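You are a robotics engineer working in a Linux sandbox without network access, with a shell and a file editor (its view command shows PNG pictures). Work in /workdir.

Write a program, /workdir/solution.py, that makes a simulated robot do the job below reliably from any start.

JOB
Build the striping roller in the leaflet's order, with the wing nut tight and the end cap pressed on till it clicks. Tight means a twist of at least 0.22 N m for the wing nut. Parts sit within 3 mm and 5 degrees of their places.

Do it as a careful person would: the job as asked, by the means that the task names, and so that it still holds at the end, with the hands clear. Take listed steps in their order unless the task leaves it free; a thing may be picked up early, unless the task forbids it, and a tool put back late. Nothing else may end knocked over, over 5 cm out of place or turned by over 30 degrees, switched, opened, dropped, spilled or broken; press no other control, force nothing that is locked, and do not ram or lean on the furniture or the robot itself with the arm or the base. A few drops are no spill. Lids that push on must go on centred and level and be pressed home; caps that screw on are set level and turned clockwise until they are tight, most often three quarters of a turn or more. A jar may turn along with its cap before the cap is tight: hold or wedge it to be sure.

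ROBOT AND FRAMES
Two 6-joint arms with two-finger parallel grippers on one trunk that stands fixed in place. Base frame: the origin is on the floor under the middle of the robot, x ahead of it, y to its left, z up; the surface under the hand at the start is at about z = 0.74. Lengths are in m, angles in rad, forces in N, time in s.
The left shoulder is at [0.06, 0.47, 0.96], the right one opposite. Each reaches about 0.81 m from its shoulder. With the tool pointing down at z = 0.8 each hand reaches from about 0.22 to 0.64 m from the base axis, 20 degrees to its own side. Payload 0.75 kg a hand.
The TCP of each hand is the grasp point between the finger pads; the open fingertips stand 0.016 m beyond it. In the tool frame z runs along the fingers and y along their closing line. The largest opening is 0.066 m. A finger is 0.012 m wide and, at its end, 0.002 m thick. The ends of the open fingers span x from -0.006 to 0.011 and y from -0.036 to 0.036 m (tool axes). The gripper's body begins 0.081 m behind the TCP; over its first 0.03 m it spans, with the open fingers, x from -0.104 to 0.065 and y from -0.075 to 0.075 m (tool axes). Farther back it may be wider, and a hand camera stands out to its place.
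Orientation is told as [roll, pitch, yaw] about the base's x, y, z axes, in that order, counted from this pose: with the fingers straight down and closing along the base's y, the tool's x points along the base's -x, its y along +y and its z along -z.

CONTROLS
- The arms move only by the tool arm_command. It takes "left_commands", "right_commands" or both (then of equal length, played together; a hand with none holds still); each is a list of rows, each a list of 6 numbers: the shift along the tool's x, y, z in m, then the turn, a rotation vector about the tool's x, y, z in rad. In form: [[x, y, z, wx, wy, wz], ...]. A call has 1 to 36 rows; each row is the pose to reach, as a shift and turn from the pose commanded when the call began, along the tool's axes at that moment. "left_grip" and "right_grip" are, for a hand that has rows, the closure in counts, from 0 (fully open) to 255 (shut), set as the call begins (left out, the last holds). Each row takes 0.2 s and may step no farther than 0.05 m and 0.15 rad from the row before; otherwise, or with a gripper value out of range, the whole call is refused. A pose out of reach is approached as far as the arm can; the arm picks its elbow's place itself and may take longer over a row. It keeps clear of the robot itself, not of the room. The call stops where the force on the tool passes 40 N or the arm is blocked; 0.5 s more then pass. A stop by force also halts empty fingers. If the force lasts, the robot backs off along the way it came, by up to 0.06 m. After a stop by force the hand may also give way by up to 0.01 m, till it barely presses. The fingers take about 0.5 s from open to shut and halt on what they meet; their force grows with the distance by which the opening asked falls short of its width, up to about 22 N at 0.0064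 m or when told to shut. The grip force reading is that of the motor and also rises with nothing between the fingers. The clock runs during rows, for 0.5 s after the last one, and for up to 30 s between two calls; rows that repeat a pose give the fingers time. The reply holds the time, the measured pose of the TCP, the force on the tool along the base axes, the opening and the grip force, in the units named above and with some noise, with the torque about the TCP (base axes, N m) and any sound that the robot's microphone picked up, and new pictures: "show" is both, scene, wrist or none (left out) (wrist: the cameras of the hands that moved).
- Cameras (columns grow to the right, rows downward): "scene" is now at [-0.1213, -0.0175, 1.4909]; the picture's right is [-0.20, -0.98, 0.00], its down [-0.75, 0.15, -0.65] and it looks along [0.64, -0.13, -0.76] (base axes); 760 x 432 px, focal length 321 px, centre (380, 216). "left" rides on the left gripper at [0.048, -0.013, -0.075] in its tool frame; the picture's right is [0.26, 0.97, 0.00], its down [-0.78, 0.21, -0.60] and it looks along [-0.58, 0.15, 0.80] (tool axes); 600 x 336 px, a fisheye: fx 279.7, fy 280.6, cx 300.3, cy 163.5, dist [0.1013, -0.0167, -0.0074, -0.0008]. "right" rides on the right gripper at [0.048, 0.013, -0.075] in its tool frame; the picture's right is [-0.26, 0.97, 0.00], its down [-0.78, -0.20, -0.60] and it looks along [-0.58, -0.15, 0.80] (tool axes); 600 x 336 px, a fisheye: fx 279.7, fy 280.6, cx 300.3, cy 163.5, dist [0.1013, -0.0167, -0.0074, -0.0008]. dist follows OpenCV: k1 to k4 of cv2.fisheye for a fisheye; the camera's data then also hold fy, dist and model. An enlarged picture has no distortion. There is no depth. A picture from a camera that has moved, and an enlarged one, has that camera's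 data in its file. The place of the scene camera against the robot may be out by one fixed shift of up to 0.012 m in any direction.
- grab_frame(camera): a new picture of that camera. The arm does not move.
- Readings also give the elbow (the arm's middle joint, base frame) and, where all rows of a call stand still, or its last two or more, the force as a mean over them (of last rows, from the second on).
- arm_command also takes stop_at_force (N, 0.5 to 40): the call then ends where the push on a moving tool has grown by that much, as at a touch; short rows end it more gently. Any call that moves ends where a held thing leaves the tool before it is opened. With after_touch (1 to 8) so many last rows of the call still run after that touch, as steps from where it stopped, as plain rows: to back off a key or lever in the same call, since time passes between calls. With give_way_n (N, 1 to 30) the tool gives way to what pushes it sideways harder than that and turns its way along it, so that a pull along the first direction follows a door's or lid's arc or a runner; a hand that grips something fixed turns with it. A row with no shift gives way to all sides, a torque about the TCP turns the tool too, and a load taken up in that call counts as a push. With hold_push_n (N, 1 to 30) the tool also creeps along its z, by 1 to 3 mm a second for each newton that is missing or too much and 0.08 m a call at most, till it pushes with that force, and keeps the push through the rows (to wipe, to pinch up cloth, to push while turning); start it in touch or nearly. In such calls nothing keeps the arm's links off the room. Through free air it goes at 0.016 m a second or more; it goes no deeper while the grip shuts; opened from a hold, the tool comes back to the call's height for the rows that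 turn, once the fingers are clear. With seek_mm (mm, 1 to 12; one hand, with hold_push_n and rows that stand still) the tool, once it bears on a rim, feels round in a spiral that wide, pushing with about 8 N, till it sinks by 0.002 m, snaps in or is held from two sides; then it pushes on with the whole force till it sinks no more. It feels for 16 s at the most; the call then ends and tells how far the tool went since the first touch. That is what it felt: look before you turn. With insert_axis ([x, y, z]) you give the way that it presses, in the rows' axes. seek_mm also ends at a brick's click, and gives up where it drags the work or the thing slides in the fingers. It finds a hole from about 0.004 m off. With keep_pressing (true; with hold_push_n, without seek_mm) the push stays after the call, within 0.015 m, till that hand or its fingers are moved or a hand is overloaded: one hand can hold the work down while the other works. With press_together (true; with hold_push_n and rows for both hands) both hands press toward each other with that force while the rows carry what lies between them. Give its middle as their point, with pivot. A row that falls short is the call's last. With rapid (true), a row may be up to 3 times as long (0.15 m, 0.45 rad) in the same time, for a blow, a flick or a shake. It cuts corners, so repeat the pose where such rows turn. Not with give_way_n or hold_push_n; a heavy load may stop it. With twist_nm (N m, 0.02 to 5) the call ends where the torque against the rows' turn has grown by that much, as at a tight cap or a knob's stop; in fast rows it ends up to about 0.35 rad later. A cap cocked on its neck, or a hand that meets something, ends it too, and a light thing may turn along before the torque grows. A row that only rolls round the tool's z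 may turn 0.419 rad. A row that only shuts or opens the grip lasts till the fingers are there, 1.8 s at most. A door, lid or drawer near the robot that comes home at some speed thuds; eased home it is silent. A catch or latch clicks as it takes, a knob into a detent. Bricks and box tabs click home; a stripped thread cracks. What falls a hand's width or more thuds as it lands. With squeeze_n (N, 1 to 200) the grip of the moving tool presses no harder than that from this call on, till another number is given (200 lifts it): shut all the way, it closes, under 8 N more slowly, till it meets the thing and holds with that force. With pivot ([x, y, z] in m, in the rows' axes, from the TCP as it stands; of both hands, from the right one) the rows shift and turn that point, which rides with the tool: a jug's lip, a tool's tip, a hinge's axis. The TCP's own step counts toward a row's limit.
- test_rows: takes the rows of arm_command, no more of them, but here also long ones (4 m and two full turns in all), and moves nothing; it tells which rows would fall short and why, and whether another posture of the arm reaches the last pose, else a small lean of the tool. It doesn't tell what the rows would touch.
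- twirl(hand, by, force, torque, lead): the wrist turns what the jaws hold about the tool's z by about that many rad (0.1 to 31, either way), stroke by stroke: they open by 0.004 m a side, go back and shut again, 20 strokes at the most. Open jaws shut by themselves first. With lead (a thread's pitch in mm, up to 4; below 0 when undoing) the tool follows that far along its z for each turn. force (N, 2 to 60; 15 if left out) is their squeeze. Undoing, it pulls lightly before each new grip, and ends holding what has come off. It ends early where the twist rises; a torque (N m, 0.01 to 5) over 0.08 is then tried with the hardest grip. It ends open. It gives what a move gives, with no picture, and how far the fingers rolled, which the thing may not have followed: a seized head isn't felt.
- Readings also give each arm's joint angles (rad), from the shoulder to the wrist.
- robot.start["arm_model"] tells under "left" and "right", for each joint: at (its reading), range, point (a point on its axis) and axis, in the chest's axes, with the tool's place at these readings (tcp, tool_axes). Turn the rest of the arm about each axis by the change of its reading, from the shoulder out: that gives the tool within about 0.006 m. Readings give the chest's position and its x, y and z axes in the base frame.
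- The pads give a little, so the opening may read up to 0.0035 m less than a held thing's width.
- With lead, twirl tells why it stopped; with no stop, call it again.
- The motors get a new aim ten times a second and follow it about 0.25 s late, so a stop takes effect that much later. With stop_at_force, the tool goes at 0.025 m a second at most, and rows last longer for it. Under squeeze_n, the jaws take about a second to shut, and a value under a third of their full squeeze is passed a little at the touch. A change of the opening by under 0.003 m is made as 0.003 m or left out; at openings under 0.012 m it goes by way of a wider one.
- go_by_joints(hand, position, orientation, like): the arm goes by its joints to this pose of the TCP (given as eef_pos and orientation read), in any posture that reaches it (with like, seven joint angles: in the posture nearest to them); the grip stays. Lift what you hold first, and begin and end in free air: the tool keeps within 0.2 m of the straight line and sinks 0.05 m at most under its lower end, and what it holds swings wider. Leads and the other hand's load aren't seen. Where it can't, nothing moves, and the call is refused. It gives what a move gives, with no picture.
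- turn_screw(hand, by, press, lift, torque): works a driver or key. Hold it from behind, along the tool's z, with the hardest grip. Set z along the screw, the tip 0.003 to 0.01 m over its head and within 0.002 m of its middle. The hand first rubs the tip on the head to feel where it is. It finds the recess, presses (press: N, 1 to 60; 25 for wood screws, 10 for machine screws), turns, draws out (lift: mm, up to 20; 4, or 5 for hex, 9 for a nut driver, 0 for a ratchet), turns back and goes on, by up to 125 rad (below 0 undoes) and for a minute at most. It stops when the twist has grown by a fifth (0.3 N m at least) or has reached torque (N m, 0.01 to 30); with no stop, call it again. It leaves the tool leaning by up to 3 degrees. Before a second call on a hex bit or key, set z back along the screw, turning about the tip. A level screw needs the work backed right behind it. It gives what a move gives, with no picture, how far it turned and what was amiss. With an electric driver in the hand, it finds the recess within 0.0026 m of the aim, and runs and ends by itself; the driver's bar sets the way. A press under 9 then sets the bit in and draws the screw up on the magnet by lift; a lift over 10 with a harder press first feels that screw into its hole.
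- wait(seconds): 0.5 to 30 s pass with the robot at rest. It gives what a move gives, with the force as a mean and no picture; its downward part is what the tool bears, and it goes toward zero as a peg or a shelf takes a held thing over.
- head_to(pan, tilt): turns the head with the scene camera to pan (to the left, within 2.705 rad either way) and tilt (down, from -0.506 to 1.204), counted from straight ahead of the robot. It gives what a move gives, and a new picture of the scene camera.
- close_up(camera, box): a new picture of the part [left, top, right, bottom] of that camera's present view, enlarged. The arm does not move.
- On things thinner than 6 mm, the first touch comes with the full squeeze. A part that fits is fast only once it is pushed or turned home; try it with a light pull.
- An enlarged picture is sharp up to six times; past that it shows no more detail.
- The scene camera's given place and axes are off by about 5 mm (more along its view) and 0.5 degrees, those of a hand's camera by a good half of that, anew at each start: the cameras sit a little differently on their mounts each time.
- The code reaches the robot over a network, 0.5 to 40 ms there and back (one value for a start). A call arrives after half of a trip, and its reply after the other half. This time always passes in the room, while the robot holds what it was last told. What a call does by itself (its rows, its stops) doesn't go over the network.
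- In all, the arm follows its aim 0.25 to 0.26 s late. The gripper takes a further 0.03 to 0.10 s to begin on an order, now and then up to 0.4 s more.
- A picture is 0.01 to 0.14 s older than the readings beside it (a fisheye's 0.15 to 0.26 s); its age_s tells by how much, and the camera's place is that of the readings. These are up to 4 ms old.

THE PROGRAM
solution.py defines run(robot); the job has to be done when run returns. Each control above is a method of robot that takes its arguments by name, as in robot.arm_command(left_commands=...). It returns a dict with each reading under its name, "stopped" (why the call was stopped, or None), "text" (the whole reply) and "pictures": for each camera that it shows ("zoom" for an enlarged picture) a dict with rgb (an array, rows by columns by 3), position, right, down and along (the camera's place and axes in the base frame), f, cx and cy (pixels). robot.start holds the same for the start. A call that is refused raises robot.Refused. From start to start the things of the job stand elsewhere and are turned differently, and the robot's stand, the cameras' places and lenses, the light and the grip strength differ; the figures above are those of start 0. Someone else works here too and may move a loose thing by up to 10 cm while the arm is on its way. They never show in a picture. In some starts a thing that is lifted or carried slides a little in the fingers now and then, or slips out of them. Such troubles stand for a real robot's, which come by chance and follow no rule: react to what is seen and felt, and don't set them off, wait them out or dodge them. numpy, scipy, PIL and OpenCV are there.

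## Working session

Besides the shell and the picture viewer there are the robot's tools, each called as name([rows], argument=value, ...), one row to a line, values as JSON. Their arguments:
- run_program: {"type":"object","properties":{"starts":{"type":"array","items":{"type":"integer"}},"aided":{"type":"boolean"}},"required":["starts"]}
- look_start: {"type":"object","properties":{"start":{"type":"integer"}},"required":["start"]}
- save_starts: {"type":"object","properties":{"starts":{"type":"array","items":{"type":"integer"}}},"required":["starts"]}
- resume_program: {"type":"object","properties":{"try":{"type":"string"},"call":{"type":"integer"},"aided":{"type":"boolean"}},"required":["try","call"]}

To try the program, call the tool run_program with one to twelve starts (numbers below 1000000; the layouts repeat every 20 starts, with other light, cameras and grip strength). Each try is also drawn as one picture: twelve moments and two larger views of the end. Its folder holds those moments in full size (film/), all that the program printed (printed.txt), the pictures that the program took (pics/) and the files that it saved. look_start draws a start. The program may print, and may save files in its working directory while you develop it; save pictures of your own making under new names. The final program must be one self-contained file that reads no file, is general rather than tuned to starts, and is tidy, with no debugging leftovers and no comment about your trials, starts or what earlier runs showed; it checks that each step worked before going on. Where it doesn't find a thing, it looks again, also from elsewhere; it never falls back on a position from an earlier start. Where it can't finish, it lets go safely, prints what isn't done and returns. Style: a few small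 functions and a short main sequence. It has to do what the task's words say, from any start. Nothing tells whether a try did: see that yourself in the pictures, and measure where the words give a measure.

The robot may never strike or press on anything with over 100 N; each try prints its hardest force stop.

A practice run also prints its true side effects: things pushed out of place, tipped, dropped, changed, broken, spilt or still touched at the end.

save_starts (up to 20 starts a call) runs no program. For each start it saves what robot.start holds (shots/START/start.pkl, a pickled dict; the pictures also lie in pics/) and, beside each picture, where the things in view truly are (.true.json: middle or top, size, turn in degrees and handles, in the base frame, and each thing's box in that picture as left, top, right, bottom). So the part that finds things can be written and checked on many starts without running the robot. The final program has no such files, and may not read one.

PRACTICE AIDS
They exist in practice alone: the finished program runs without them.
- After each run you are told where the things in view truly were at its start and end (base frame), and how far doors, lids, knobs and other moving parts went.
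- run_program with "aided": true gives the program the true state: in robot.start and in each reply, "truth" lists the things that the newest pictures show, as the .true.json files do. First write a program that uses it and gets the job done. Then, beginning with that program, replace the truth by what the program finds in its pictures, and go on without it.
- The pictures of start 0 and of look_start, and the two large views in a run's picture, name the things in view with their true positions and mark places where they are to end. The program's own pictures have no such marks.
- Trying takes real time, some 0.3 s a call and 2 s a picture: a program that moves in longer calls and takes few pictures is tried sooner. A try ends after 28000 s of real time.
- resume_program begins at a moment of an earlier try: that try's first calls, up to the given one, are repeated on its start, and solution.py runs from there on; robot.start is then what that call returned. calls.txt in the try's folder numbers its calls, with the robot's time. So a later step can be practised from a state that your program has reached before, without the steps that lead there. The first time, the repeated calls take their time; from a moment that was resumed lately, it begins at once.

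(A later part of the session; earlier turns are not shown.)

```bash
cd /workdir; ls; wc -l src/*.py; cat build.sh; cat src/a_shapes.py src/b_view.py
```

```text
build.sh
dev
pics
runs
shots
solution.py
src
start0
v
  165 src/a_shapes.py
  184 src/b_view.py
  113 src/c_scene.py
  202 src/d_arm.py
  187 src/e_hand.py
  146 src/f_fetch.py
  194 src/g_mount.py
  122 src/h_nut.py
   22 src/i_run.py
 1335 total
cd /workdir; cat src/*.py "$@" > solution.py; python3 -m pyflakes solution.py 2>/dev/null; cd /tmp && python3 -c "exec(open('/workdir/solution.py').read())"
"""Builds the striping roller: rings and spacers onto the axle, then the wing nut and the end cap.

The arms' readings are off by many millimetres, so the scene camera only tells roughly where things
lie. Every fine move goes by the hand cameras, which fit the outlines of parts, axle and fingers.
The right hand mounts all parts. The left hand passes on what lies too far away and watches the axle
from the side. Lengths are in metres and angles in degrees, unless a comment says otherwise.
"""
import re
from collections import namedtuple
from contextlib import suppress
from copy import copy
from itertools import product

import cv2
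import numpy as np
from scipy.ndimage import gaussian_filter1d
from scipy.spatial import ConvexHull
from scipy.spatial.transform import Rotation

LEAFLET = ["end disc", "narrow ring", "short spacer", "narrow ring", "long spacer", "wide ring",
           "long spacer", "narrow ring", "short spacer", "narrow ring", "end disc", "wing nut", "end cap"]

BOARD_Z = 0.752  # top of the parts board
AXLE_HEIGHT = 0.175  # the axle's tip over the board
AXLE_LENGTH = 0.163  # from its collar to its tip
HANDLE_HEIGHT = 0.075  # the handle's middle over the board
HANDLE_TO_AXLE = 0.125
PITCH = 0.00125
TILT = 45  # the hands lean this far from upright, or they would not reach the axle
STEEP = 5  # their lean to turn the wing nut on the board, or to take what lies close to the trunk
REACH = {TILT: 0.73, STEEP: 0.575}  # from the shoulder
CARRY_Z = BOARD_Z + AXLE_HEIGHT + 0.045
UP = np.array([0.0, 0.0, 1.0])


class Hitch(Exception):
    """A step went wrong and may be tried again."""


class Stop(Hitch):
    """A move ended early."""


def unit(v):
    return v / np.linalg.norm(v, axis=-1, keepdims=True)


def turn(vector):
    return Rotation.from_rotvec(vector).as_matrix()


def rotvec(matrix):
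    return Rotation.from_matrix(matrix).as_rotvec()


def wrap(angle):
    """The angle of a line, between -90 and 90 degrees."""
    return (angle + 90) % 180 - 90


def heading(v):
    return np.degrees(np.arctan2(v[1], v[0]))


def distance_to(points, a, b):
    """From the points to the line that runs from a to b."""
    share = np.clip((points - a) @ (b - a) / ((b - a) @ (b - a) + 1e-12), 0, 1)
    return np.linalg.norm(points - a - share[..., None] * (b - a), axis=-1)


# ---------------------------------------------------------------------------------------- shapes
# A shape gives points and tangents of the edges that an eye sees. Shapes are drawn up in mm.

def segments(lines, count):
    lines = np.array(lines, float) / 1000
    share = (np.arange(count)[:, None] + 0.5) / count
    points = np.vstack([a + (b - a) * share for a, b in lines])
    return points, np.repeat(unit(lines[:, 1] - lines[:, 0]), count, axis=0)


class Wire:
    """Edges that do not depend on the point of view."""

    def __init__(self, points, tangents):
        self.points, self.tangents = points, tangents

    def edges(self, eye):
        return self.points, self.tangents


class Turned:
    """A round part: its side from z to z, and its front arcs and whole circles as (radius, z)."""

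    def __init__(self, radius, side, arcs=(), circles=()):
        self.radius, self.side, self.arcs, self.circles = radius, side, arcs, circles

    def edges(self, eye):
        facing = np.arctan2(eye[1], eye[0])
        half = np.arccos(min(0.99, self.radius / 1000 / np.hypot(*eye[:2])))
        sides = [[(self.radius * np.cos(a), self.radius * np.sin(a), z) for z in self.side]
                 for a in (facing - half, facing + half)]
        pieces = [segments(sides, int(8 + 0.6 * np.ptp(self.side)))]
        for span, curves in ((half, self.arcs), (np.pi, self.circles)):
            for r, z in curves:
                count = int(8 + 2.2 * span * r ** 0.75)
                a = facing + span * ((2 * np.arange(count) + 1) / count - 1)
                pieces.append((np.c_[r * np.cos(a), r * np.sin(a), np.full(count, z)] / 1000,
                               np.c_[-np.sin(a), np.cos(a), 0 * a]))
        return [np.vstack(column) for column in zip(*pieces)]


class WingNut(Turned):
    """A hub with two wings along x; hub, wings and axle hide each other."""
    WING = [(8.8, 9.6), (8.8, 2.2), (13.9, 3.3), (21, 11.2), (20, 17.3), (13.2, 17.3), (7.8, 10.3)]
    BOUNDS = ConvexHull(WING).equations

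    def edges(self, eye):
        faces = [[(end * r, y, z) for r, z in pair]
                 for end in (-1, 1) for y in (-1.8, 1.8) for pair in zip(self.WING, self.WING[1:])]
        corners = [[(end * r, y, z) for y in (-1.8, 1.8)] for end in (-1, 1) for r, z in self.WING[3:6]]
        points, tangents = map(np.vstack, zip(super().edges(eye), segments(faces, 4), segments(corners, 2)))
        rays = 1000 * points + unit(eye - points) * np.arange(0.8, 40)[:, None, None]
        x, y, z = np.abs(rays[..., 0]), np.abs(rays[..., 1]), rays[..., 2]
        hub = (np.hypot(x, y) < 8.6) & (z > 0.3) & (z < 10)
        axle = (np.hypot(x, y) < 4) & (z < 20)
        wings = (y < 1.75) & (np.dstack([x, z, np.ones_like(x)]) @ self.BOUNDS.T < -0.05).all(axis=2)
        seen = ~(hub | axle | wings).any(axis=0)
        return points[seen], tangents[seen]


def ring(radius, height, chamfer, hub=()):
    return Turned(radius, (chamfer, height - chamfer),
                  arcs=[(radius, height - chamfer), (radius, chamfer), (radius - chamfer, 0)],
                  circles=[(radius - chamfer, height), (4.4, height - 0.6), *((r, height) for r in hub)])


def rod(length, with_tip=True):
    """The top of the axle, with its origin at the tip."""
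    tip = ([(4, -1.7), (4, -26)][:1 + (length > 0.026)], [(3, 0)]) if with_tip else ()
    return Turned(4, (-1000 * min(length, 0.06), -1.7), *tip)


# The ends of the open fingers in tool axes, from the middle between their lower corners.
FINGERS = Wire(*segments([[(x, side * (33 + y), z) for x, y, z in line] for side in (-1, 1) for line in (
    [(0, 1.5, 0), (1, 8.5, -11)], [(0, 0, 0), (-9.7, 0, -0.2)], [(-9.7, 0, -0.2), (-15, 1.3, -13.8)])], 12))

# Colours are logarithms of red, green and blue against those of the board.
WHITE, HOLE, GREEN = (0.03, 0.13, 0.38), (-0.6, -0.5, -0.3), (-1.07, -0.61, -0.53)
Part = namedtuple("Part", "radius height colour shape")
PARTS = {
    "end disc": Part(0.017, 0.008, WHITE, ring(17, 8, 0.7)),
    "narrow ring": Part(0.023, 0.011, (0.02, -0.02, -0.35), ring(23, 11, 1.5, hub=[11.4])),
    "wide ring": Part(0.023, 0.026, (-0.65, -0.27, 0.19), ring(23, 26, 1.5, hub=[11.4])),
    "short spacer": Part(0.012, 0.009, (-1.03, -0.94, -0.74), ring(12, 9, 0.7)),
    "long spacer": Part(0.012, 0.016, (-0.14, -0.61, -0.48), ring(12, 16, 0.7)),
    "wing nut": Part(0.009, 0.0104, (-0.44, -0.39, -0.21),
                     WingNut(9, (0.8, 9.6), [(9, 9.6), (9, 0.8)], [(8.3, 10.4), (5, 10.4)])),
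    "end cap": Part(0.008, 0.0136, (0.01, -0.24, -0.47), Turned(8, (0.5, 13.6), [(8, 13.6), (8, 8.7), (8, 0.4)])),
}


def span_of(name):
    return 0.021 if name == "wing nut" else PARTS[name].radius


# -------------------------------------------------------------------------------------- pictures

Fit = namedtuple("Fit", "score at axes")  # score: about the share of the edges that were found
FREE, STIFF = 0.002, 0.04  # how firmly a fit keeps to the turn that it began with


def score_of(fit):
    return fit.score


class View:
    """An enlarged picture, in which shapes are fitted to edges."""

    def __init__(self, picture):
        self.eye = np.array(picture["position"])
        self.axes = np.array([picture["right"], picture["down"], picture["along"]])
        self.focal, self.centre = picture["f"], np.array([picture["cx"], picture["cy"]])
        self.sharp = np.log(picture["rgb"].astype(np.float32) + 30)
        self.smooth = cv2.GaussianBlur(self.sharp, (0, 0), 1.2)

    def pixel(self, points):
        d = (points - self.eye) @ self.axes.T
        return self.centre + self.focal * d[..., :2] / d[..., 2:]

    def shows(self, pixels):
        return ((pixels > 3) & (pixels < np.array(self.sharp.shape[1::-1]) - 4)).all(axis=-1)

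    @staticmethod
    def sample(image, pixels):
        return cv2.remap(image, pixels.astype(np.float32), None, cv2.INTER_LINEAR, borderMode=cv2.BORDER_REPLICATE)

    def without(self, backdrop):
        """This view with everything blurred that an earlier one from the same place has shown too."""
        grid = np.dstack(np.meshgrid(*map(np.arange, self.sharp.shape[1::-1])))
        far = self.eye + np.dstack([(grid - self.centre) / self.focal, np.ones(grid.shape[:2])]) @ self.axes
        before = backdrop.sample(backdrop.smooth, backdrop.pixel(far))
        before += np.median((self.smooth - before)[::8, ::8], axis=(0, 1))
        alike = np.clip(self.smooth, cv2.erode(before, np.ones((7, 7))), cv2.dilate(before, np.ones((7, 7))))
        new = np.clip(np.linalg.norm(self.smooth - alike, axis=2, keepdims=True) / 0.08 - 0.6, 0, 1)
        view = copy(self)
        view.smooth = new * self.smooth + (1 - new) * cv2.blur(before, (61, 61))
        return view

    def follow(self, backdrop, axle):
        """Moves the axle sideways to where its top looks as it did in an earlier view from the same place."""
        side = unit(np.cross(axle.axes[:, 2], axle.at - self.eye))
        across, down = np.arange(-70, 71) / 10000, np.linspace(0.005, 0.015, 40)
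        strip = axle.at + across[:, None] * side - down[:, None, None] * axle.axes[:, 2]
        now, before = (view.sample(view.smooth, view.pixel(strip)).mean(axis=0) for view in (self, backdrop))
        misfits = [np.var(now[i:i + 81] - before[30:111], axis=0).sum() for i in range(61)]
        alike = min(misfits) < 0.2 * np.var(before[30:111], axis=0).sum()
        return axle._replace(at=axle.at + alike * across[40 + np.argmin(misfits)] * side)

    def outline(self, shape, at, axes):
        """The shape's edge points as offsets from its origin and as pixels, and their normals."""
        points, tangents = shape.edges((self.eye - at) @ axes)
        offsets = points @ axes.T
        pixels = self.pixel(at + offsets)
        along = unit(self.pixel(at + offsets + 1e-4 * tangents @ axes.T) - pixels)
        return offsets, pixels, np.c_[-along[:, 1], along[:, 0]]

    def uncovered(self, shape, at, axes, inside):
        """The shape without the edges behind a body; inside tells it for points in the shape's axes."""
        eye = (self.eye - at) @ axes
        points, tangents = shape.edges(eye)
        seen = ~inside(points + unit(eye - points) * np.arange(0, 0.06, 0.001)[:, None, None]).any(axis=0)
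        return Wire(points[seen], tangents[seen])

    def lattice(self, at, across, deep, layers=5):
        """Places around at: a millimetre apart across the line of sight, in a few layers along it."""
        sight = at - self.eye
        side = unit(np.cross(sight, UP))
        steps = np.arange(-across, across + 1e-9, 0.001)
        a, b, d = (g.reshape(-1, 1) for g in np.meshgrid(steps, steps, np.linspace(-deep, deep, layers)))
        return self.eye + (sight + a * side + b * np.cross(unit(sight), side)) * (1 + d / np.linalg.norm(sight))

    def edge_maps(self, scale):
        """How near each pixel is to an edge, for each of twelve directions."""
        small = cv2.resize(self.smooth, None, fx=scale, fy=scale, interpolation=cv2.INTER_AREA)
        gx, gy = cv2.Sobel(small, -1, 1, 0) / 8, cv2.Sobel(small, -1, 0, 1) / 8
        power = np.array([((gx * np.cos(a) + gy * np.sin(a)) ** 2).sum(axis=2) for a in np.arange(12) * np.pi / 12])
        top = power.max(axis=0)
        edges = ((power > 0.88 * top) * top / (top + 0.035 ** 2)).astype(np.float32)
        maps = np.array([cv2.GaussianBlur(cv2.dilate(e, np.ones((3, 3))), (0, 0), 1.2) for e in edges])
        maps[:, [0, -1]] = maps[:, :, [0, -1]] = 0
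        return maps

    def search(self, shape, places, turns, keep=6):
        """The best few of all these places and turns."""
        middle = places.mean(axis=0)
        scale = min(1, 2500 * np.linalg.norm(middle - self.eye) / self.focal)
        maps = self.edge_maps(scale)
        seen = ((places - self.eye) @ self.axes.T).astype(np.float32)[:, None]
        centre = ((self.centre + 0.5) * scale).astype(np.float32)
        scores = []
        for axes in turns:
            offsets, _, normals = (column[::2] for column in self.outline(shape, middle, axes))
            direction = np.round(np.arctan2(normals[:, 1], normals[:, 0]) * 12 / np.pi).astype(int) % 12
            offsets = (offsets @ self.axes.T).astype(np.float32)
            zoom = np.float32(self.focal * scale) / (seen[..., 2] + offsets[:, 2])
            u, v = (np.clip((seen[..., i] + offsets[:, i]) * zoom + centre[i], 0, maps.shape[2 - i] - 1).astype(np.int32)
                    for i in (0, 1))
            scores.append(maps[direction, v, u].mean(axis=1))
        best, which, fits = np.max(scores, axis=0), np.argmax(scores, axis=0), []
        for _ in range(keep):
            i = best.argmax()
            fits.append(Fit(best[i], places[i], turns[which[i]]))
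            best[np.linalg.norm(places - places[i], axis=1) < 0.0032] = -1
        return fits

    def nearest_edges(self, pixels, normals, reach):
        """How far along each normal the likeliest edge lies, and its weight."""
        steps = np.arange(-int(2.5 * reach) - 2, int(2.5 * reach) + 3)
        profile = self.sample(self.smooth, pixels[:, None] + normals[:, None] * steps[:, None])
        slope = np.linalg.norm(profile[:, 2:] - profile[:, :-2], axis=2) / 2
        before, here, after = slope[:, :-2], slope[:, 1:-1], slope[:, 2:]
        peak = (here > before) & (here >= after)
        offset = steps[2:-2] + peak * 0.5 * (before - after) / np.minimum(before + after - 2 * here, -1e-9)
        weight = peak * here ** 2 / (here ** 2 + 0.02 ** 2) * np.exp(-0.5 * (offset / reach) ** 2)
        return offset[np.arange(len(offset)), weight.argmax(axis=1)], weight.max(axis=1)

    def refine(self, shape, first, stiffness):
        """Pulls the shape onto the edges near it."""
        _, at, axes = first
        for reach in np.geomspace(0.001, 0.00012, 12):
            offsets, pixels, normals = self.outline(shape, at, axes)
            scale = self.focal / np.linalg.norm(at - self.eye)
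            error, weight = self.nearest_edges(pixels, normals, max(reach * scale, 1))
            inside = self.shows(pixels)
            weight = weight * inside
            moves = [*np.eye(3), *(np.cross(axis, offsets) for axis in np.eye(3))]
            slopes = np.array([((self.pixel(at + offsets + 1e-5 * m) - pixels) * normals).sum(axis=1) * 1e5
                               for m in moves])
            prior = (np.r_[[0.01] * 3, np.ones(3) * stiffness] * scale) ** 2
            back = np.r_[first.at - at, rotvec(first.axes @ axes.T)]
            step = np.linalg.solve(slopes * weight @ slopes.T + np.diag(prior), slopes @ (weight * error) + prior * back)
            at, axes = at + step[:3], turn(step[3:]) @ axes
        return Fit(weight.sum() / max(inside.sum(), 0.6 * len(weight)), at, axes)

    def best(self, shape, places, turns, stiffness=FREE):
        return max((self.refine(shape, fit, stiffness) for fit in self.search(shape, places, turns)), key=score_of)

    def locate(self, shape, at, axes, across, deep=None, leans=(0,), spins=(0,), stiffness=FREE):
        """The best fit within across and deep of this pose, leaning (in rad) and spun as listed."""
        ahead = unit((at - self.eye) * [1, 1, 0])
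        turns = [turn(a * ahead + b * np.cross(ahead, UP)) @ axes @ turn(np.radians(spin) * UP)
                 for a in leans for b in leans for spin in spins]
        return self.best(shape, self.lattice(at, across, deep or across), turns, stiffness)

    def coloured_as(self, part, fit):
        """Whether the fit's top is as warm or as cold in colour as the part, which tells parts of one width apart."""
        a, r = np.linspace(0, 2 * np.pi, 30), 0.75 * part.radius
        top = fit.at + np.c_[r * np.cos(a), r * np.sin(a), np.full(30, part.height)] @ fit.axes.T
        red, _, blue = np.median(self.sample(self.smooth, self.pixel(top)[None])[0], axis=0)
        return red - blue > 0.22 if part.colour[0] > part.colour[2] else red - blue < 0.4

    def onto_thread(self, fit):
        """Moves a rod's tip to the distance and height at which the thread's ripple shows."""
        eye = (self.eye - fit.at) @ fit.axes
        around = np.arctan2(eye[1], eye[0]) + np.linspace(-0.7, 0.7, 7)[:, None]
        z = np.arange(-0.07, 0.04, 0.0002)
        front = np.stack(np.broadcast_arrays(0.004 * np.cos(around), 0.004 * np.sin(around), z), axis=-1)
        shade = self.sample(self.sharp, self.pixel(fit.at + front @ fit.axes.T)).mean(axis=(0, 2))
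        scales = np.arange(0.8, 1.25, 0.005)
        waves = (shade - gaussian_filter1d(shade, 4)) * np.exp(2j * np.pi * z * scales[:, None] / PITCH)
        best = np.abs(waves.sum(axis=1)).argmax()
        ripple = np.abs(gaussian_filter1d(waves[best], 6))
        length = int(122 / scales[best])
        window = np.r_[-np.ones(40), np.ones(length), -np.ones(40)]
        match = np.correlate(ripple / (ripple + 0.3 * ripple.max() + 1e-9) - 0.3, window, "valid") / len(window)
        tip = fit.at + (z[match.argmax() + 40 + length] + 0.0017) * fit.axes[:, 2]
        return Fit(match.max(), self.eye + (tip - self.eye) * scales[best], fit.axes)

    def locate_axle(self, at, axes, within, leans, bare):
        """The axle's tip, and whether its thread was seen."""
        shape, ahead = rod(bare), unit((at - self.eye) * [1, 1, 0])
        fits = self.search(shape, self.lattice(at, within, within, 9), [turn(a * ahead) @ axes for a in leans])
        thread = max(map(self.onto_thread, fits), key=score_of)
        if thread.score < 0.26:
            return max((self.refine(shape, fit, STIFF) for fit in fits), key=score_of), False
        turns = [turn(a * ahead) @ thread.axes for a in (-0.02, 0, 0.02)]
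        return self.best(shape, self.lattice(thread.at, 0.002, 0.001), turns, STIFF), True
```

```bash
cd /workdir; cat src/c_scene.py src/d_arm.py
```

```text
# ------------------------------------------------------------------------------ the scene camera

CELL = 0.002  # size of a pixel in the plan of the table
PLAN = np.dstack(np.meshgrid(np.arange(0.05, 0.95, CELL), np.arange(-0.6, 0.6, CELL), indexing="ij"))
TINT = np.float32([[0.33, 0.33, 0.33], [2.0, -2.0, 0], [0, 1.6, -1.6]]).T  # makes hue count more than shade
HEAD_POSES = [(0.0, 0.8), (0.0, 1.05), (0.35, 0.85), (-0.35, 0.85)]  # pan and tilt in rad
Thing = namedtuple("Thing", "name at radius height score")


def plan_of(view):
    """The picture laid onto the board's plane, the colours of its ground, and where the board is."""
    pixels = view.pixel(np.dstack([PLAN, np.full(PLAN.shape[:2], BOARD_Z)]))
    plan, shown = view.sample(view.sharp, pixels), view.shows(pixels)
    ground = cv2.medianBlur(np.uint8(100 * (plan - 3.3)), 51) / np.float32(100) + np.float32(3.305)
    wood = cv2.blur((2 * ground[..., 0] - ground[..., 2]) * shown, (61, 61))
    seed = np.unravel_index(wood.argmax(), wood.shape)
    alike = np.uint8(shown & (np.linalg.norm((ground - ground[seed]) @ TINT, axis=2) < 0.33))
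    regions = cv2.connectedComponents(cv2.erode(alike, np.ones((7, 7))))[1]
    board = cv2.fillConvexPoly(0 * alike, cv2.convexHull(cv2.findNonZero(np.uint8(regions == regions[seed]))), 1)
    return np.where(shown[..., None], plan, ground) @ TINT, ground @ TINT, board > 0


def slant_at(view, at):
    """How far the plan shifts a point here for each metre of its height."""
    return (at[:2] - view.eye[:2]) / (view.eye[2] - BOARD_Z)


def sprite(strokes):
    """A small plan painted with round strokes (from, to, radius, colour), and the area that counts."""
    half = int(max(np.abs([a, b]).max() + radius for a, b, radius, _ in strokes) / CELL) + 4
    grid = np.dstack(np.mgrid[-half:half + 1, -half:half + 1]) * CELL
    image, area = np.zeros((*grid.shape[:2], 3)), np.zeros(grid.shape[:2])
    for a, b, radius, colour in strokes:
        depth = radius - distance_to(grid, a, b)
        image += np.clip(0.5 + depth / CELL, 0, 1)[..., None] * (colour @ TINT - image)
        area = np.maximum(area, depth > -0.007)
    return cv2.GaussianBlur(np.float32(image), (0, 0), 0.6), np.float32(area)


def best_match(plan, cell, sprites):
    """How well (0 to 1), where near this cell and by which sprite the plan is matched best."""
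    found = []
    for index, (image, area) in enumerate(sprites):
        size = len(image) + 20
        patch = cv2.getRectSubPix(plan, (size, size), (float(cell[1]), float(cell[0])))
        overlap, own = cv2.matchTemplate(patch, image, cv2.TM_CCORR), (image ** 2).sum()
        there = cv2.matchTemplate((patch ** 2).sum(axis=2), area, cv2.TM_CCORR)
        gain = np.clip(overlap / own, 0.7, 1.4)
        _, score, _, (j, i) = cv2.minMaxLoc(2 * gain * overlap / (there + gain ** 2 * own))
        found.append((score, PLAN[tuple(cell)] + CELL * np.array([i - 10, j - 10]), index))
    return max(found, key=lambda match: match[0])


def part_sprites(name, slant):
    """How the part may look in the plan, about its middle."""
    part = PARTS[name]
    top = part.height / 2 * slant
    colour, shine = np.array(part.colour), 0.25 * (name == "wing nut")
    strokes = [(-top, top, part.radius, colour - 0.25), (top, top, part.radius, colour + shine)]
    if name.endswith("ring"):
        strokes.append((top, top, 0.0114, WHITE))
    if name != "end cap":
        strokes.append((top, top, 0.0042, HOLE))
    if name != "wing nut":
        return [sprite(strokes)]
    wings = [0.017 * np.array([np.cos(a), np.sin(a)]) for a in np.radians(np.arange(0, 180, 20))]
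    return [sprite([(top - w, top + w, 0.004, colour)] + strokes) for w in wings]


def find_parts(view, frame, names):
    """What may be loose parts on the board. A place can have several names; all but the best count less."""
    plan, ground, board = plan_of(view)
    plan -= ground
    for piece in frame:
        shade = piece.at[:2], piece.at[:2] + piece.height * slant_at(view, piece.at)
        board &= distance_to(PLAN, *shade) > piece.radius + 0.012
    unusual = cv2.GaussianBlur(np.linalg.norm(plan, axis=2), (0, 0), 5)
    things = []
    for cell in np.argwhere(board & (unusual > 0.08) & (unusual == cv2.dilate(unusual, np.ones((7, 7))))):
        slant = slant_at(view, PLAN[tuple(cell)])
        for name in sorted(set(names)):
            part = PARTS[name]
            score, at, _ = best_match(plan, cell, part_sprites(name, slant))
            things.append(Thing(name, np.r_[at - part.height / 2 * slant, BOARD_Z], part.radius, part.height, score))
    rivals = [max(other.score for other in things if overlap(thing, other)) for thing in things]
    things = [thing._replace(score=thing.score - 0.2 * (thing.score < best)) for thing, best in zip(things, rivals)]
    return [thing for thing in things if thing.score > 0.2]


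def overlap(one, other):
    return np.linalg.norm(one.at - other.at) < max(one.radius, other.radius) + 0.012


def find_frame(view):
    """The frame as a row of upright pieces, the axle first; empty if it is not seen."""
    plan, _, board = plan_of(view)
    plan -= np.median(plan[board], axis=0)
    near = cv2.dilate(np.uint8(board), np.ones((41, 41)))
    green = cv2.GaussianBlur(np.exp(-((plan - GREEN @ TINT) ** 2).sum(axis=2) / 0.2), (0, 0), 12) * near
    ways = [np.array([np.cos(a), np.sin(a)]) for a in np.radians(np.arange(0, 180, 5))]
    score, at, way = best_match(plan, np.unravel_index(green.argmax(), green.shape),
                                [sprite([(-0.05 * w, 0.05 * w, 0.016, GREEN)]) for w in ways])
    handle = np.r_[at - HANDLE_HEIGHT * slant_at(view, at), BOARD_Z + AXLE_HEIGHT]
    around = np.array([(x, y, 0) for x in range(-20, 21) for y in range(-20, 21)]) / 1000
    ends = np.vstack([handle + np.r_[side * HANDLE_TO_AXLE * ways[way], 0] + around for side in (-1, 1)])
    axle = view.search(Turned(4, (-1000 * AXLE_LENGTH, 0)), ends, [np.eye(3)], keep=1)[0]
    if score < 0.4 or axle.score < 0.4:
        return []
    foot, toward = axle.at - AXLE_HEIGHT * UP, unit(handle - axle.at)
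    return [Thing("axle", foot, 0.025, AXLE_HEIGHT, axle.score)] + [
        Thing("handle", foot + d * toward, 0.03, HANDLE_HEIGHT + 0.02, score) for d in np.arange(0.03, 0.19, 0.025)]


# ------------------------------------------------------------------------------------------ arms

DOWN = np.diag([-1.0, 1.0, -1.0])  # the tool's axes at zero roll, pitch and yaw
JOINTS = [0, 1, 3, 4, 5, 6]  # the readings that belong to real joints
SIDEWAYS = [0, 3, 5]  # the joints that take the tool out of the arm's upright plane
SOFTNESS = np.array([2.7, 2.7, 2.7, 8, 8, 8]) / 1000  # rad per N m
OPEN, SHUT = 0, 255


def aim(azimuth, tilt, roll=0):
    """Tool axes for fingers that lean outward along azimuth."""
    return turn(np.radians(azimuth) * UP) @ turn([0, -np.radians(tilt), 0]) @ DOWN @ turn(np.radians(roll) * UP)


class Linkage:
    """The geometry of one arm. Joint angles q are in rad."""

    def __init__(self, start, side):
        model, chest = start["arm_model"][side], np.array(start["chest position"])
        self.rest, self.points, self.axes = (np.array(model[key])[JOINTS] for key in ("at", "point", "axis"))
        self.points, self.axes = self.points + chest, unit(self.axes)
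        self.tcp = model["tcp"] + chest
        self.tool = Rotation.from_matrix(np.transpose(model["tool_axes"])).as_matrix()

    def forward(self, q):
        """The tool's place and axes, then the joints' places and axes."""
        rotation, shift, points, axes = np.eye(3), np.zeros(3), [], []
        for point, axis, step in zip(self.points, self.axes, turn(self.axes * (q - self.rest)[:, None])):
            points.append(rotation @ point + shift)
            axes.append(rotation @ axis)
            shift, rotation = shift + rotation @ (point - step @ point), rotation @ step
        return rotation @ self.tcp + shift, rotation @ self.tool, np.array(points), np.array(axes)

    def jacobian(self, q):
        at, _, points, axes = self.forward(q)
        return np.vstack([np.cross(axes, at - points).T, axes.T])

    def inverse(self, at, axes, q, upright=True):
        """The joint angles near q for this pose; upright keeps the forearm from rolling."""
        free = np.array([1, 1, 1, not upright, 1, 1])
        q, weights = q * free, np.repeat([1, 0.2], 3)
        for _ in range(60):
            here, facing = self.forward(q)[:2]
            error = weights * np.r_[at - here, rotvec(axes @ facing.T)]
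            slopes = weights[:, None] * self.jacobian(q) * free
            step = np.linalg.solve(slopes.T @ slopes + 1e-7 * np.eye(6), slopes.T @ error)
            q = q + step / max(1, np.abs(step).max() / 0.3)
            if np.abs(step).max() < 1e-5:
                break
        if np.abs(error).max() > 0.001 or q[2] < 0.25:
            raise Hitch("a place is out of reach")
        return q

    def order_for(self, q, lag):
        """What to command so that the soft joints come to rest at q; lag is the sign of their last move."""
        tcp, _, points, axes = self.forward(q)
        shoulder, elbow, wrist = points[[1, 2, 4]]
        masses = [(0.79, 0.3 * shoulder + 0.7 * elbow), (0.74, (elbow + wrist) / 2), (0.115, wrist),
                  (0.65, (wrist + tcp) / 2)]
        upper, lower = (sum(np.cross(at - points[j], -9.81 * kg * UP) @ axes[j] for kg, at in masses[j - 1:])
                        for j in (1, 2))
        sag = np.array([0, 4 + 2.17 * upper, 2.6 * lower, 0, 1.5, 0])
        friction = np.array([2 + 0.2 * upper, 3.5 + 1.65 * upper, 2.2 * lower, 0, 2.5, 0])
        return q + (friction * lag - sag) / 1000


class Arm:
    """Moves one arm so that its readings end up where they are wanted."""

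    def __init__(self, robot, side):
        self.robot, self.side, self.linkage = robot, side, Linkage(robot.start, side)
        self.shoulder = self.linkage.points[1]
        self.read(robot.start)
        self.goal, self.sent = self.at, (self.at, self.axes)
        self.order, self.lag, self.tilt, self.roll = self.q, np.zeros(6), 0, 0
        self.clicked = False

    def read(self, reply):
        self.at, self.width = np.array(reply[self.side + "_eef_pos"]), reply[self.side + "_gripper_width"]
        self.axes = Rotation.from_euler("xyz", reply[self.side + "_orientation"]).as_matrix() @ DOWN
        self.torque = np.array(reply[self.side + "_wrist_torque"])
        q = np.array(reply[self.side + "_joint angles"])[JOINTS]
        slopes = self.linkage.jacobian(q)[:3]
        error = self.at - self.linkage.forward(q)[0]
        self.q = q + np.linalg.solve(slopes.T @ slopes + 1e-3 * np.eye(6), slopes.T @ error)

    def call(self, control, **arguments):
        try:
            reply = getattr(self.robot, control)(**arguments)
        except self.robot.Refused as refusal:
            raise Hitch(f"a move was refused ({refusal})") from None
        self.read(reply)
        self.clicked |= bool(re.search("heard:.*(click|snap)", reply["text"]))
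        if reply["stopped"] or "out of reach" in reply["text"]:
            self.sent = self.at, self.axes
            raise Stop(reply["stopped"] or "a move fell short")

    def distance(self, at):
        return np.hypot(*(at - self.shoulder)[:2])

    def outward(self, at):
        return unit((at - self.shoulder) * [1, 1, 0])

    def azimuth(self, at):
        return heading(at - self.shoulder)

    def solve(self, at, tilt, roll, q):
        return self.linkage.inverse(at, aim(self.azimuth(at), tilt, roll), q)

    def send(self, poses, grip=None, **options):
        """Commands these poses in rows of a lawful length."""
        rows = [self.sent]
        for at, axes in poses:
            before, facing = rows[-1]
            spin = rotvec(facing.T @ axes)
            count = int(max(np.linalg.norm(at - before) / 0.048, np.linalg.norm(spin) / 0.145)) + 1
            rows += [(before + t * (at - before), facing @ turn(t * spin)) for t in np.arange(1, count + 1) / count]
        if grip is not None:
            options[self.side + "_grip"] = grip
        for first in range(1, len(rows), 36):
            (before, facing), batch = self.sent, rows[first:first + 36]
            options[self.side + "_commands"] = [np.r_[(at - before) @ facing, rotvec(facing.T @ axes)].tolist()
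                                                for at, axes in batch]
            self.call("arm_command", **options)
            self.sent = batch[-1]

    def play(self, path, planar=False, pause=0, **options):
        """Goes through these joint angles after a pause of some rows; planar allows no move sideways."""
        q, lag, orders = self.q, self.lag, []
        for goal in path:
            before, lag = lag, np.clip(lag + (goal - q) / 0.0007, -1, 1)
            if not orders and np.abs(lag - before)[1:3].max() > 0.5:
                orders.append(self.linkage.order_for(q, lag))
            q = goal
            orders.append(self.linkage.order_for(q, lag))
        orders = np.array(orders + orders[-1:])
        if planar:
            orders[:, SIDEWAYS], lag[0] = self.order[SIDEWAYS], self.lag[0]
        self.order, self.lag = orders[-1], lag
        self.send([self.sent] * pause + [self.linkage.forward(order)[:2] for order in orders], **options)

    def line(self, at, tilt=None, roll=None, step=0.03, **options):
        """Goes straight to this place and eases in."""
        start = np.r_[self.at, self.tilt, self.roll]
        end = np.r_[at, self.tilt if tilt is None else tilt, self.roll if roll is None else roll]
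        length = np.linalg.norm(at - self.at)
        count = int(max(length / step, np.abs(end - start)[3:].max() / 6)) + 1
        rows = [*range(1, count), *([count - 0.4, count - 0.1] if length / count > 0.004 else []), count]
        path = [self.q]
        for row in rows:
            pose = start + (end - start) * row / count
            path.append(self.solve(pose[:3], *pose[3:], path[-1]))
        self.goal, self.tilt, self.roll = end[:3], *end[3:]
        self.play(path[1:], **options)

    def nudge(self, shift, **options):
        self.line(self.goal + shift, **options)

    def jump(self, q):
        """Goes to these joint angles, whatever was commanded before."""
        self.lag = np.sign(q - self.q)
        self.order, like = self.linkage.order_for(q, self.lag), np.zeros(7)
        like[JOINTS] = self.order
        at, axes = self.linkage.forward(self.order)[:2]
        angles = Rotation.from_matrix(axes @ DOWN).as_euler("xyz")
        self.call("go_by_joints", hand=self.side, position=at.tolist(), orientation=angles.tolist(), like=like.tolist())
        self.goal, self.sent = self.at, (at, axes)

    def jump_to(self, at, tilt=TILT):
        swing = np.radians(self.azimuth(at)) * self.linkage.axes[0, 2]
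        self.jump(self.solve(at, tilt, 0, np.array([swing, 0.4, 1.5, 0, 0.6, 0])))
        self.goal, self.tilt, self.roll = at, tilt, 0

    def settle(self, at):
        """Comes to within a millimetre of this place: first from above in the arm's plane, then sideways."""
        out, self.goal = self.outward(at), at
        for attempt in range(8):
            error = at - self.at
            if abs(error @ out) < 0.0007 and abs(error[2]) < 0.002:
                break
            self.goal = self.goal + 0.4 * (attempt > 0) * (error @ out * out + error[2] * UP)
            self.play([self.solve(self.goal + h * UP, self.tilt, self.roll, self.q) for h in (0.004, 0.002, 0.0006, 0)],
                      planar=True)
        for _ in range(12):
            error = np.radians(self.azimuth(at) - self.azimuth(self.at)) * self.linkage.axes[0, 2]
            if abs(error) * self.distance(at) < 0.0005:
                break
            way = np.sign(error)
            order = self.order[0] + way * max(0.6 * abs(error), 0.0006) + (way - self.lag[0]) * 0.0012
            self.order[0], self.lag[0] = np.clip(order, *(self.q[0] + error + np.array([-0.015, 0.015]))), way
            self.send([self.linkage.forward(self.order)[:2]])

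    def push(self, force):
        """Leads the soft joints beyond their last order, so that the tool presses with about this force."""
        order = self.order + SOFTNESS * (force @ self.linkage.jacobian(self.q)[:3])
        before, (at, axes) = self.sent[0], self.linkage.forward(order)[:2]
        self.send([(before + t * (at - before), axes) for t in (0.33, 0.67, 1, 1)])

    def grip(self, closure):
        self.send([self.sent] * 4, grip=closure)
```

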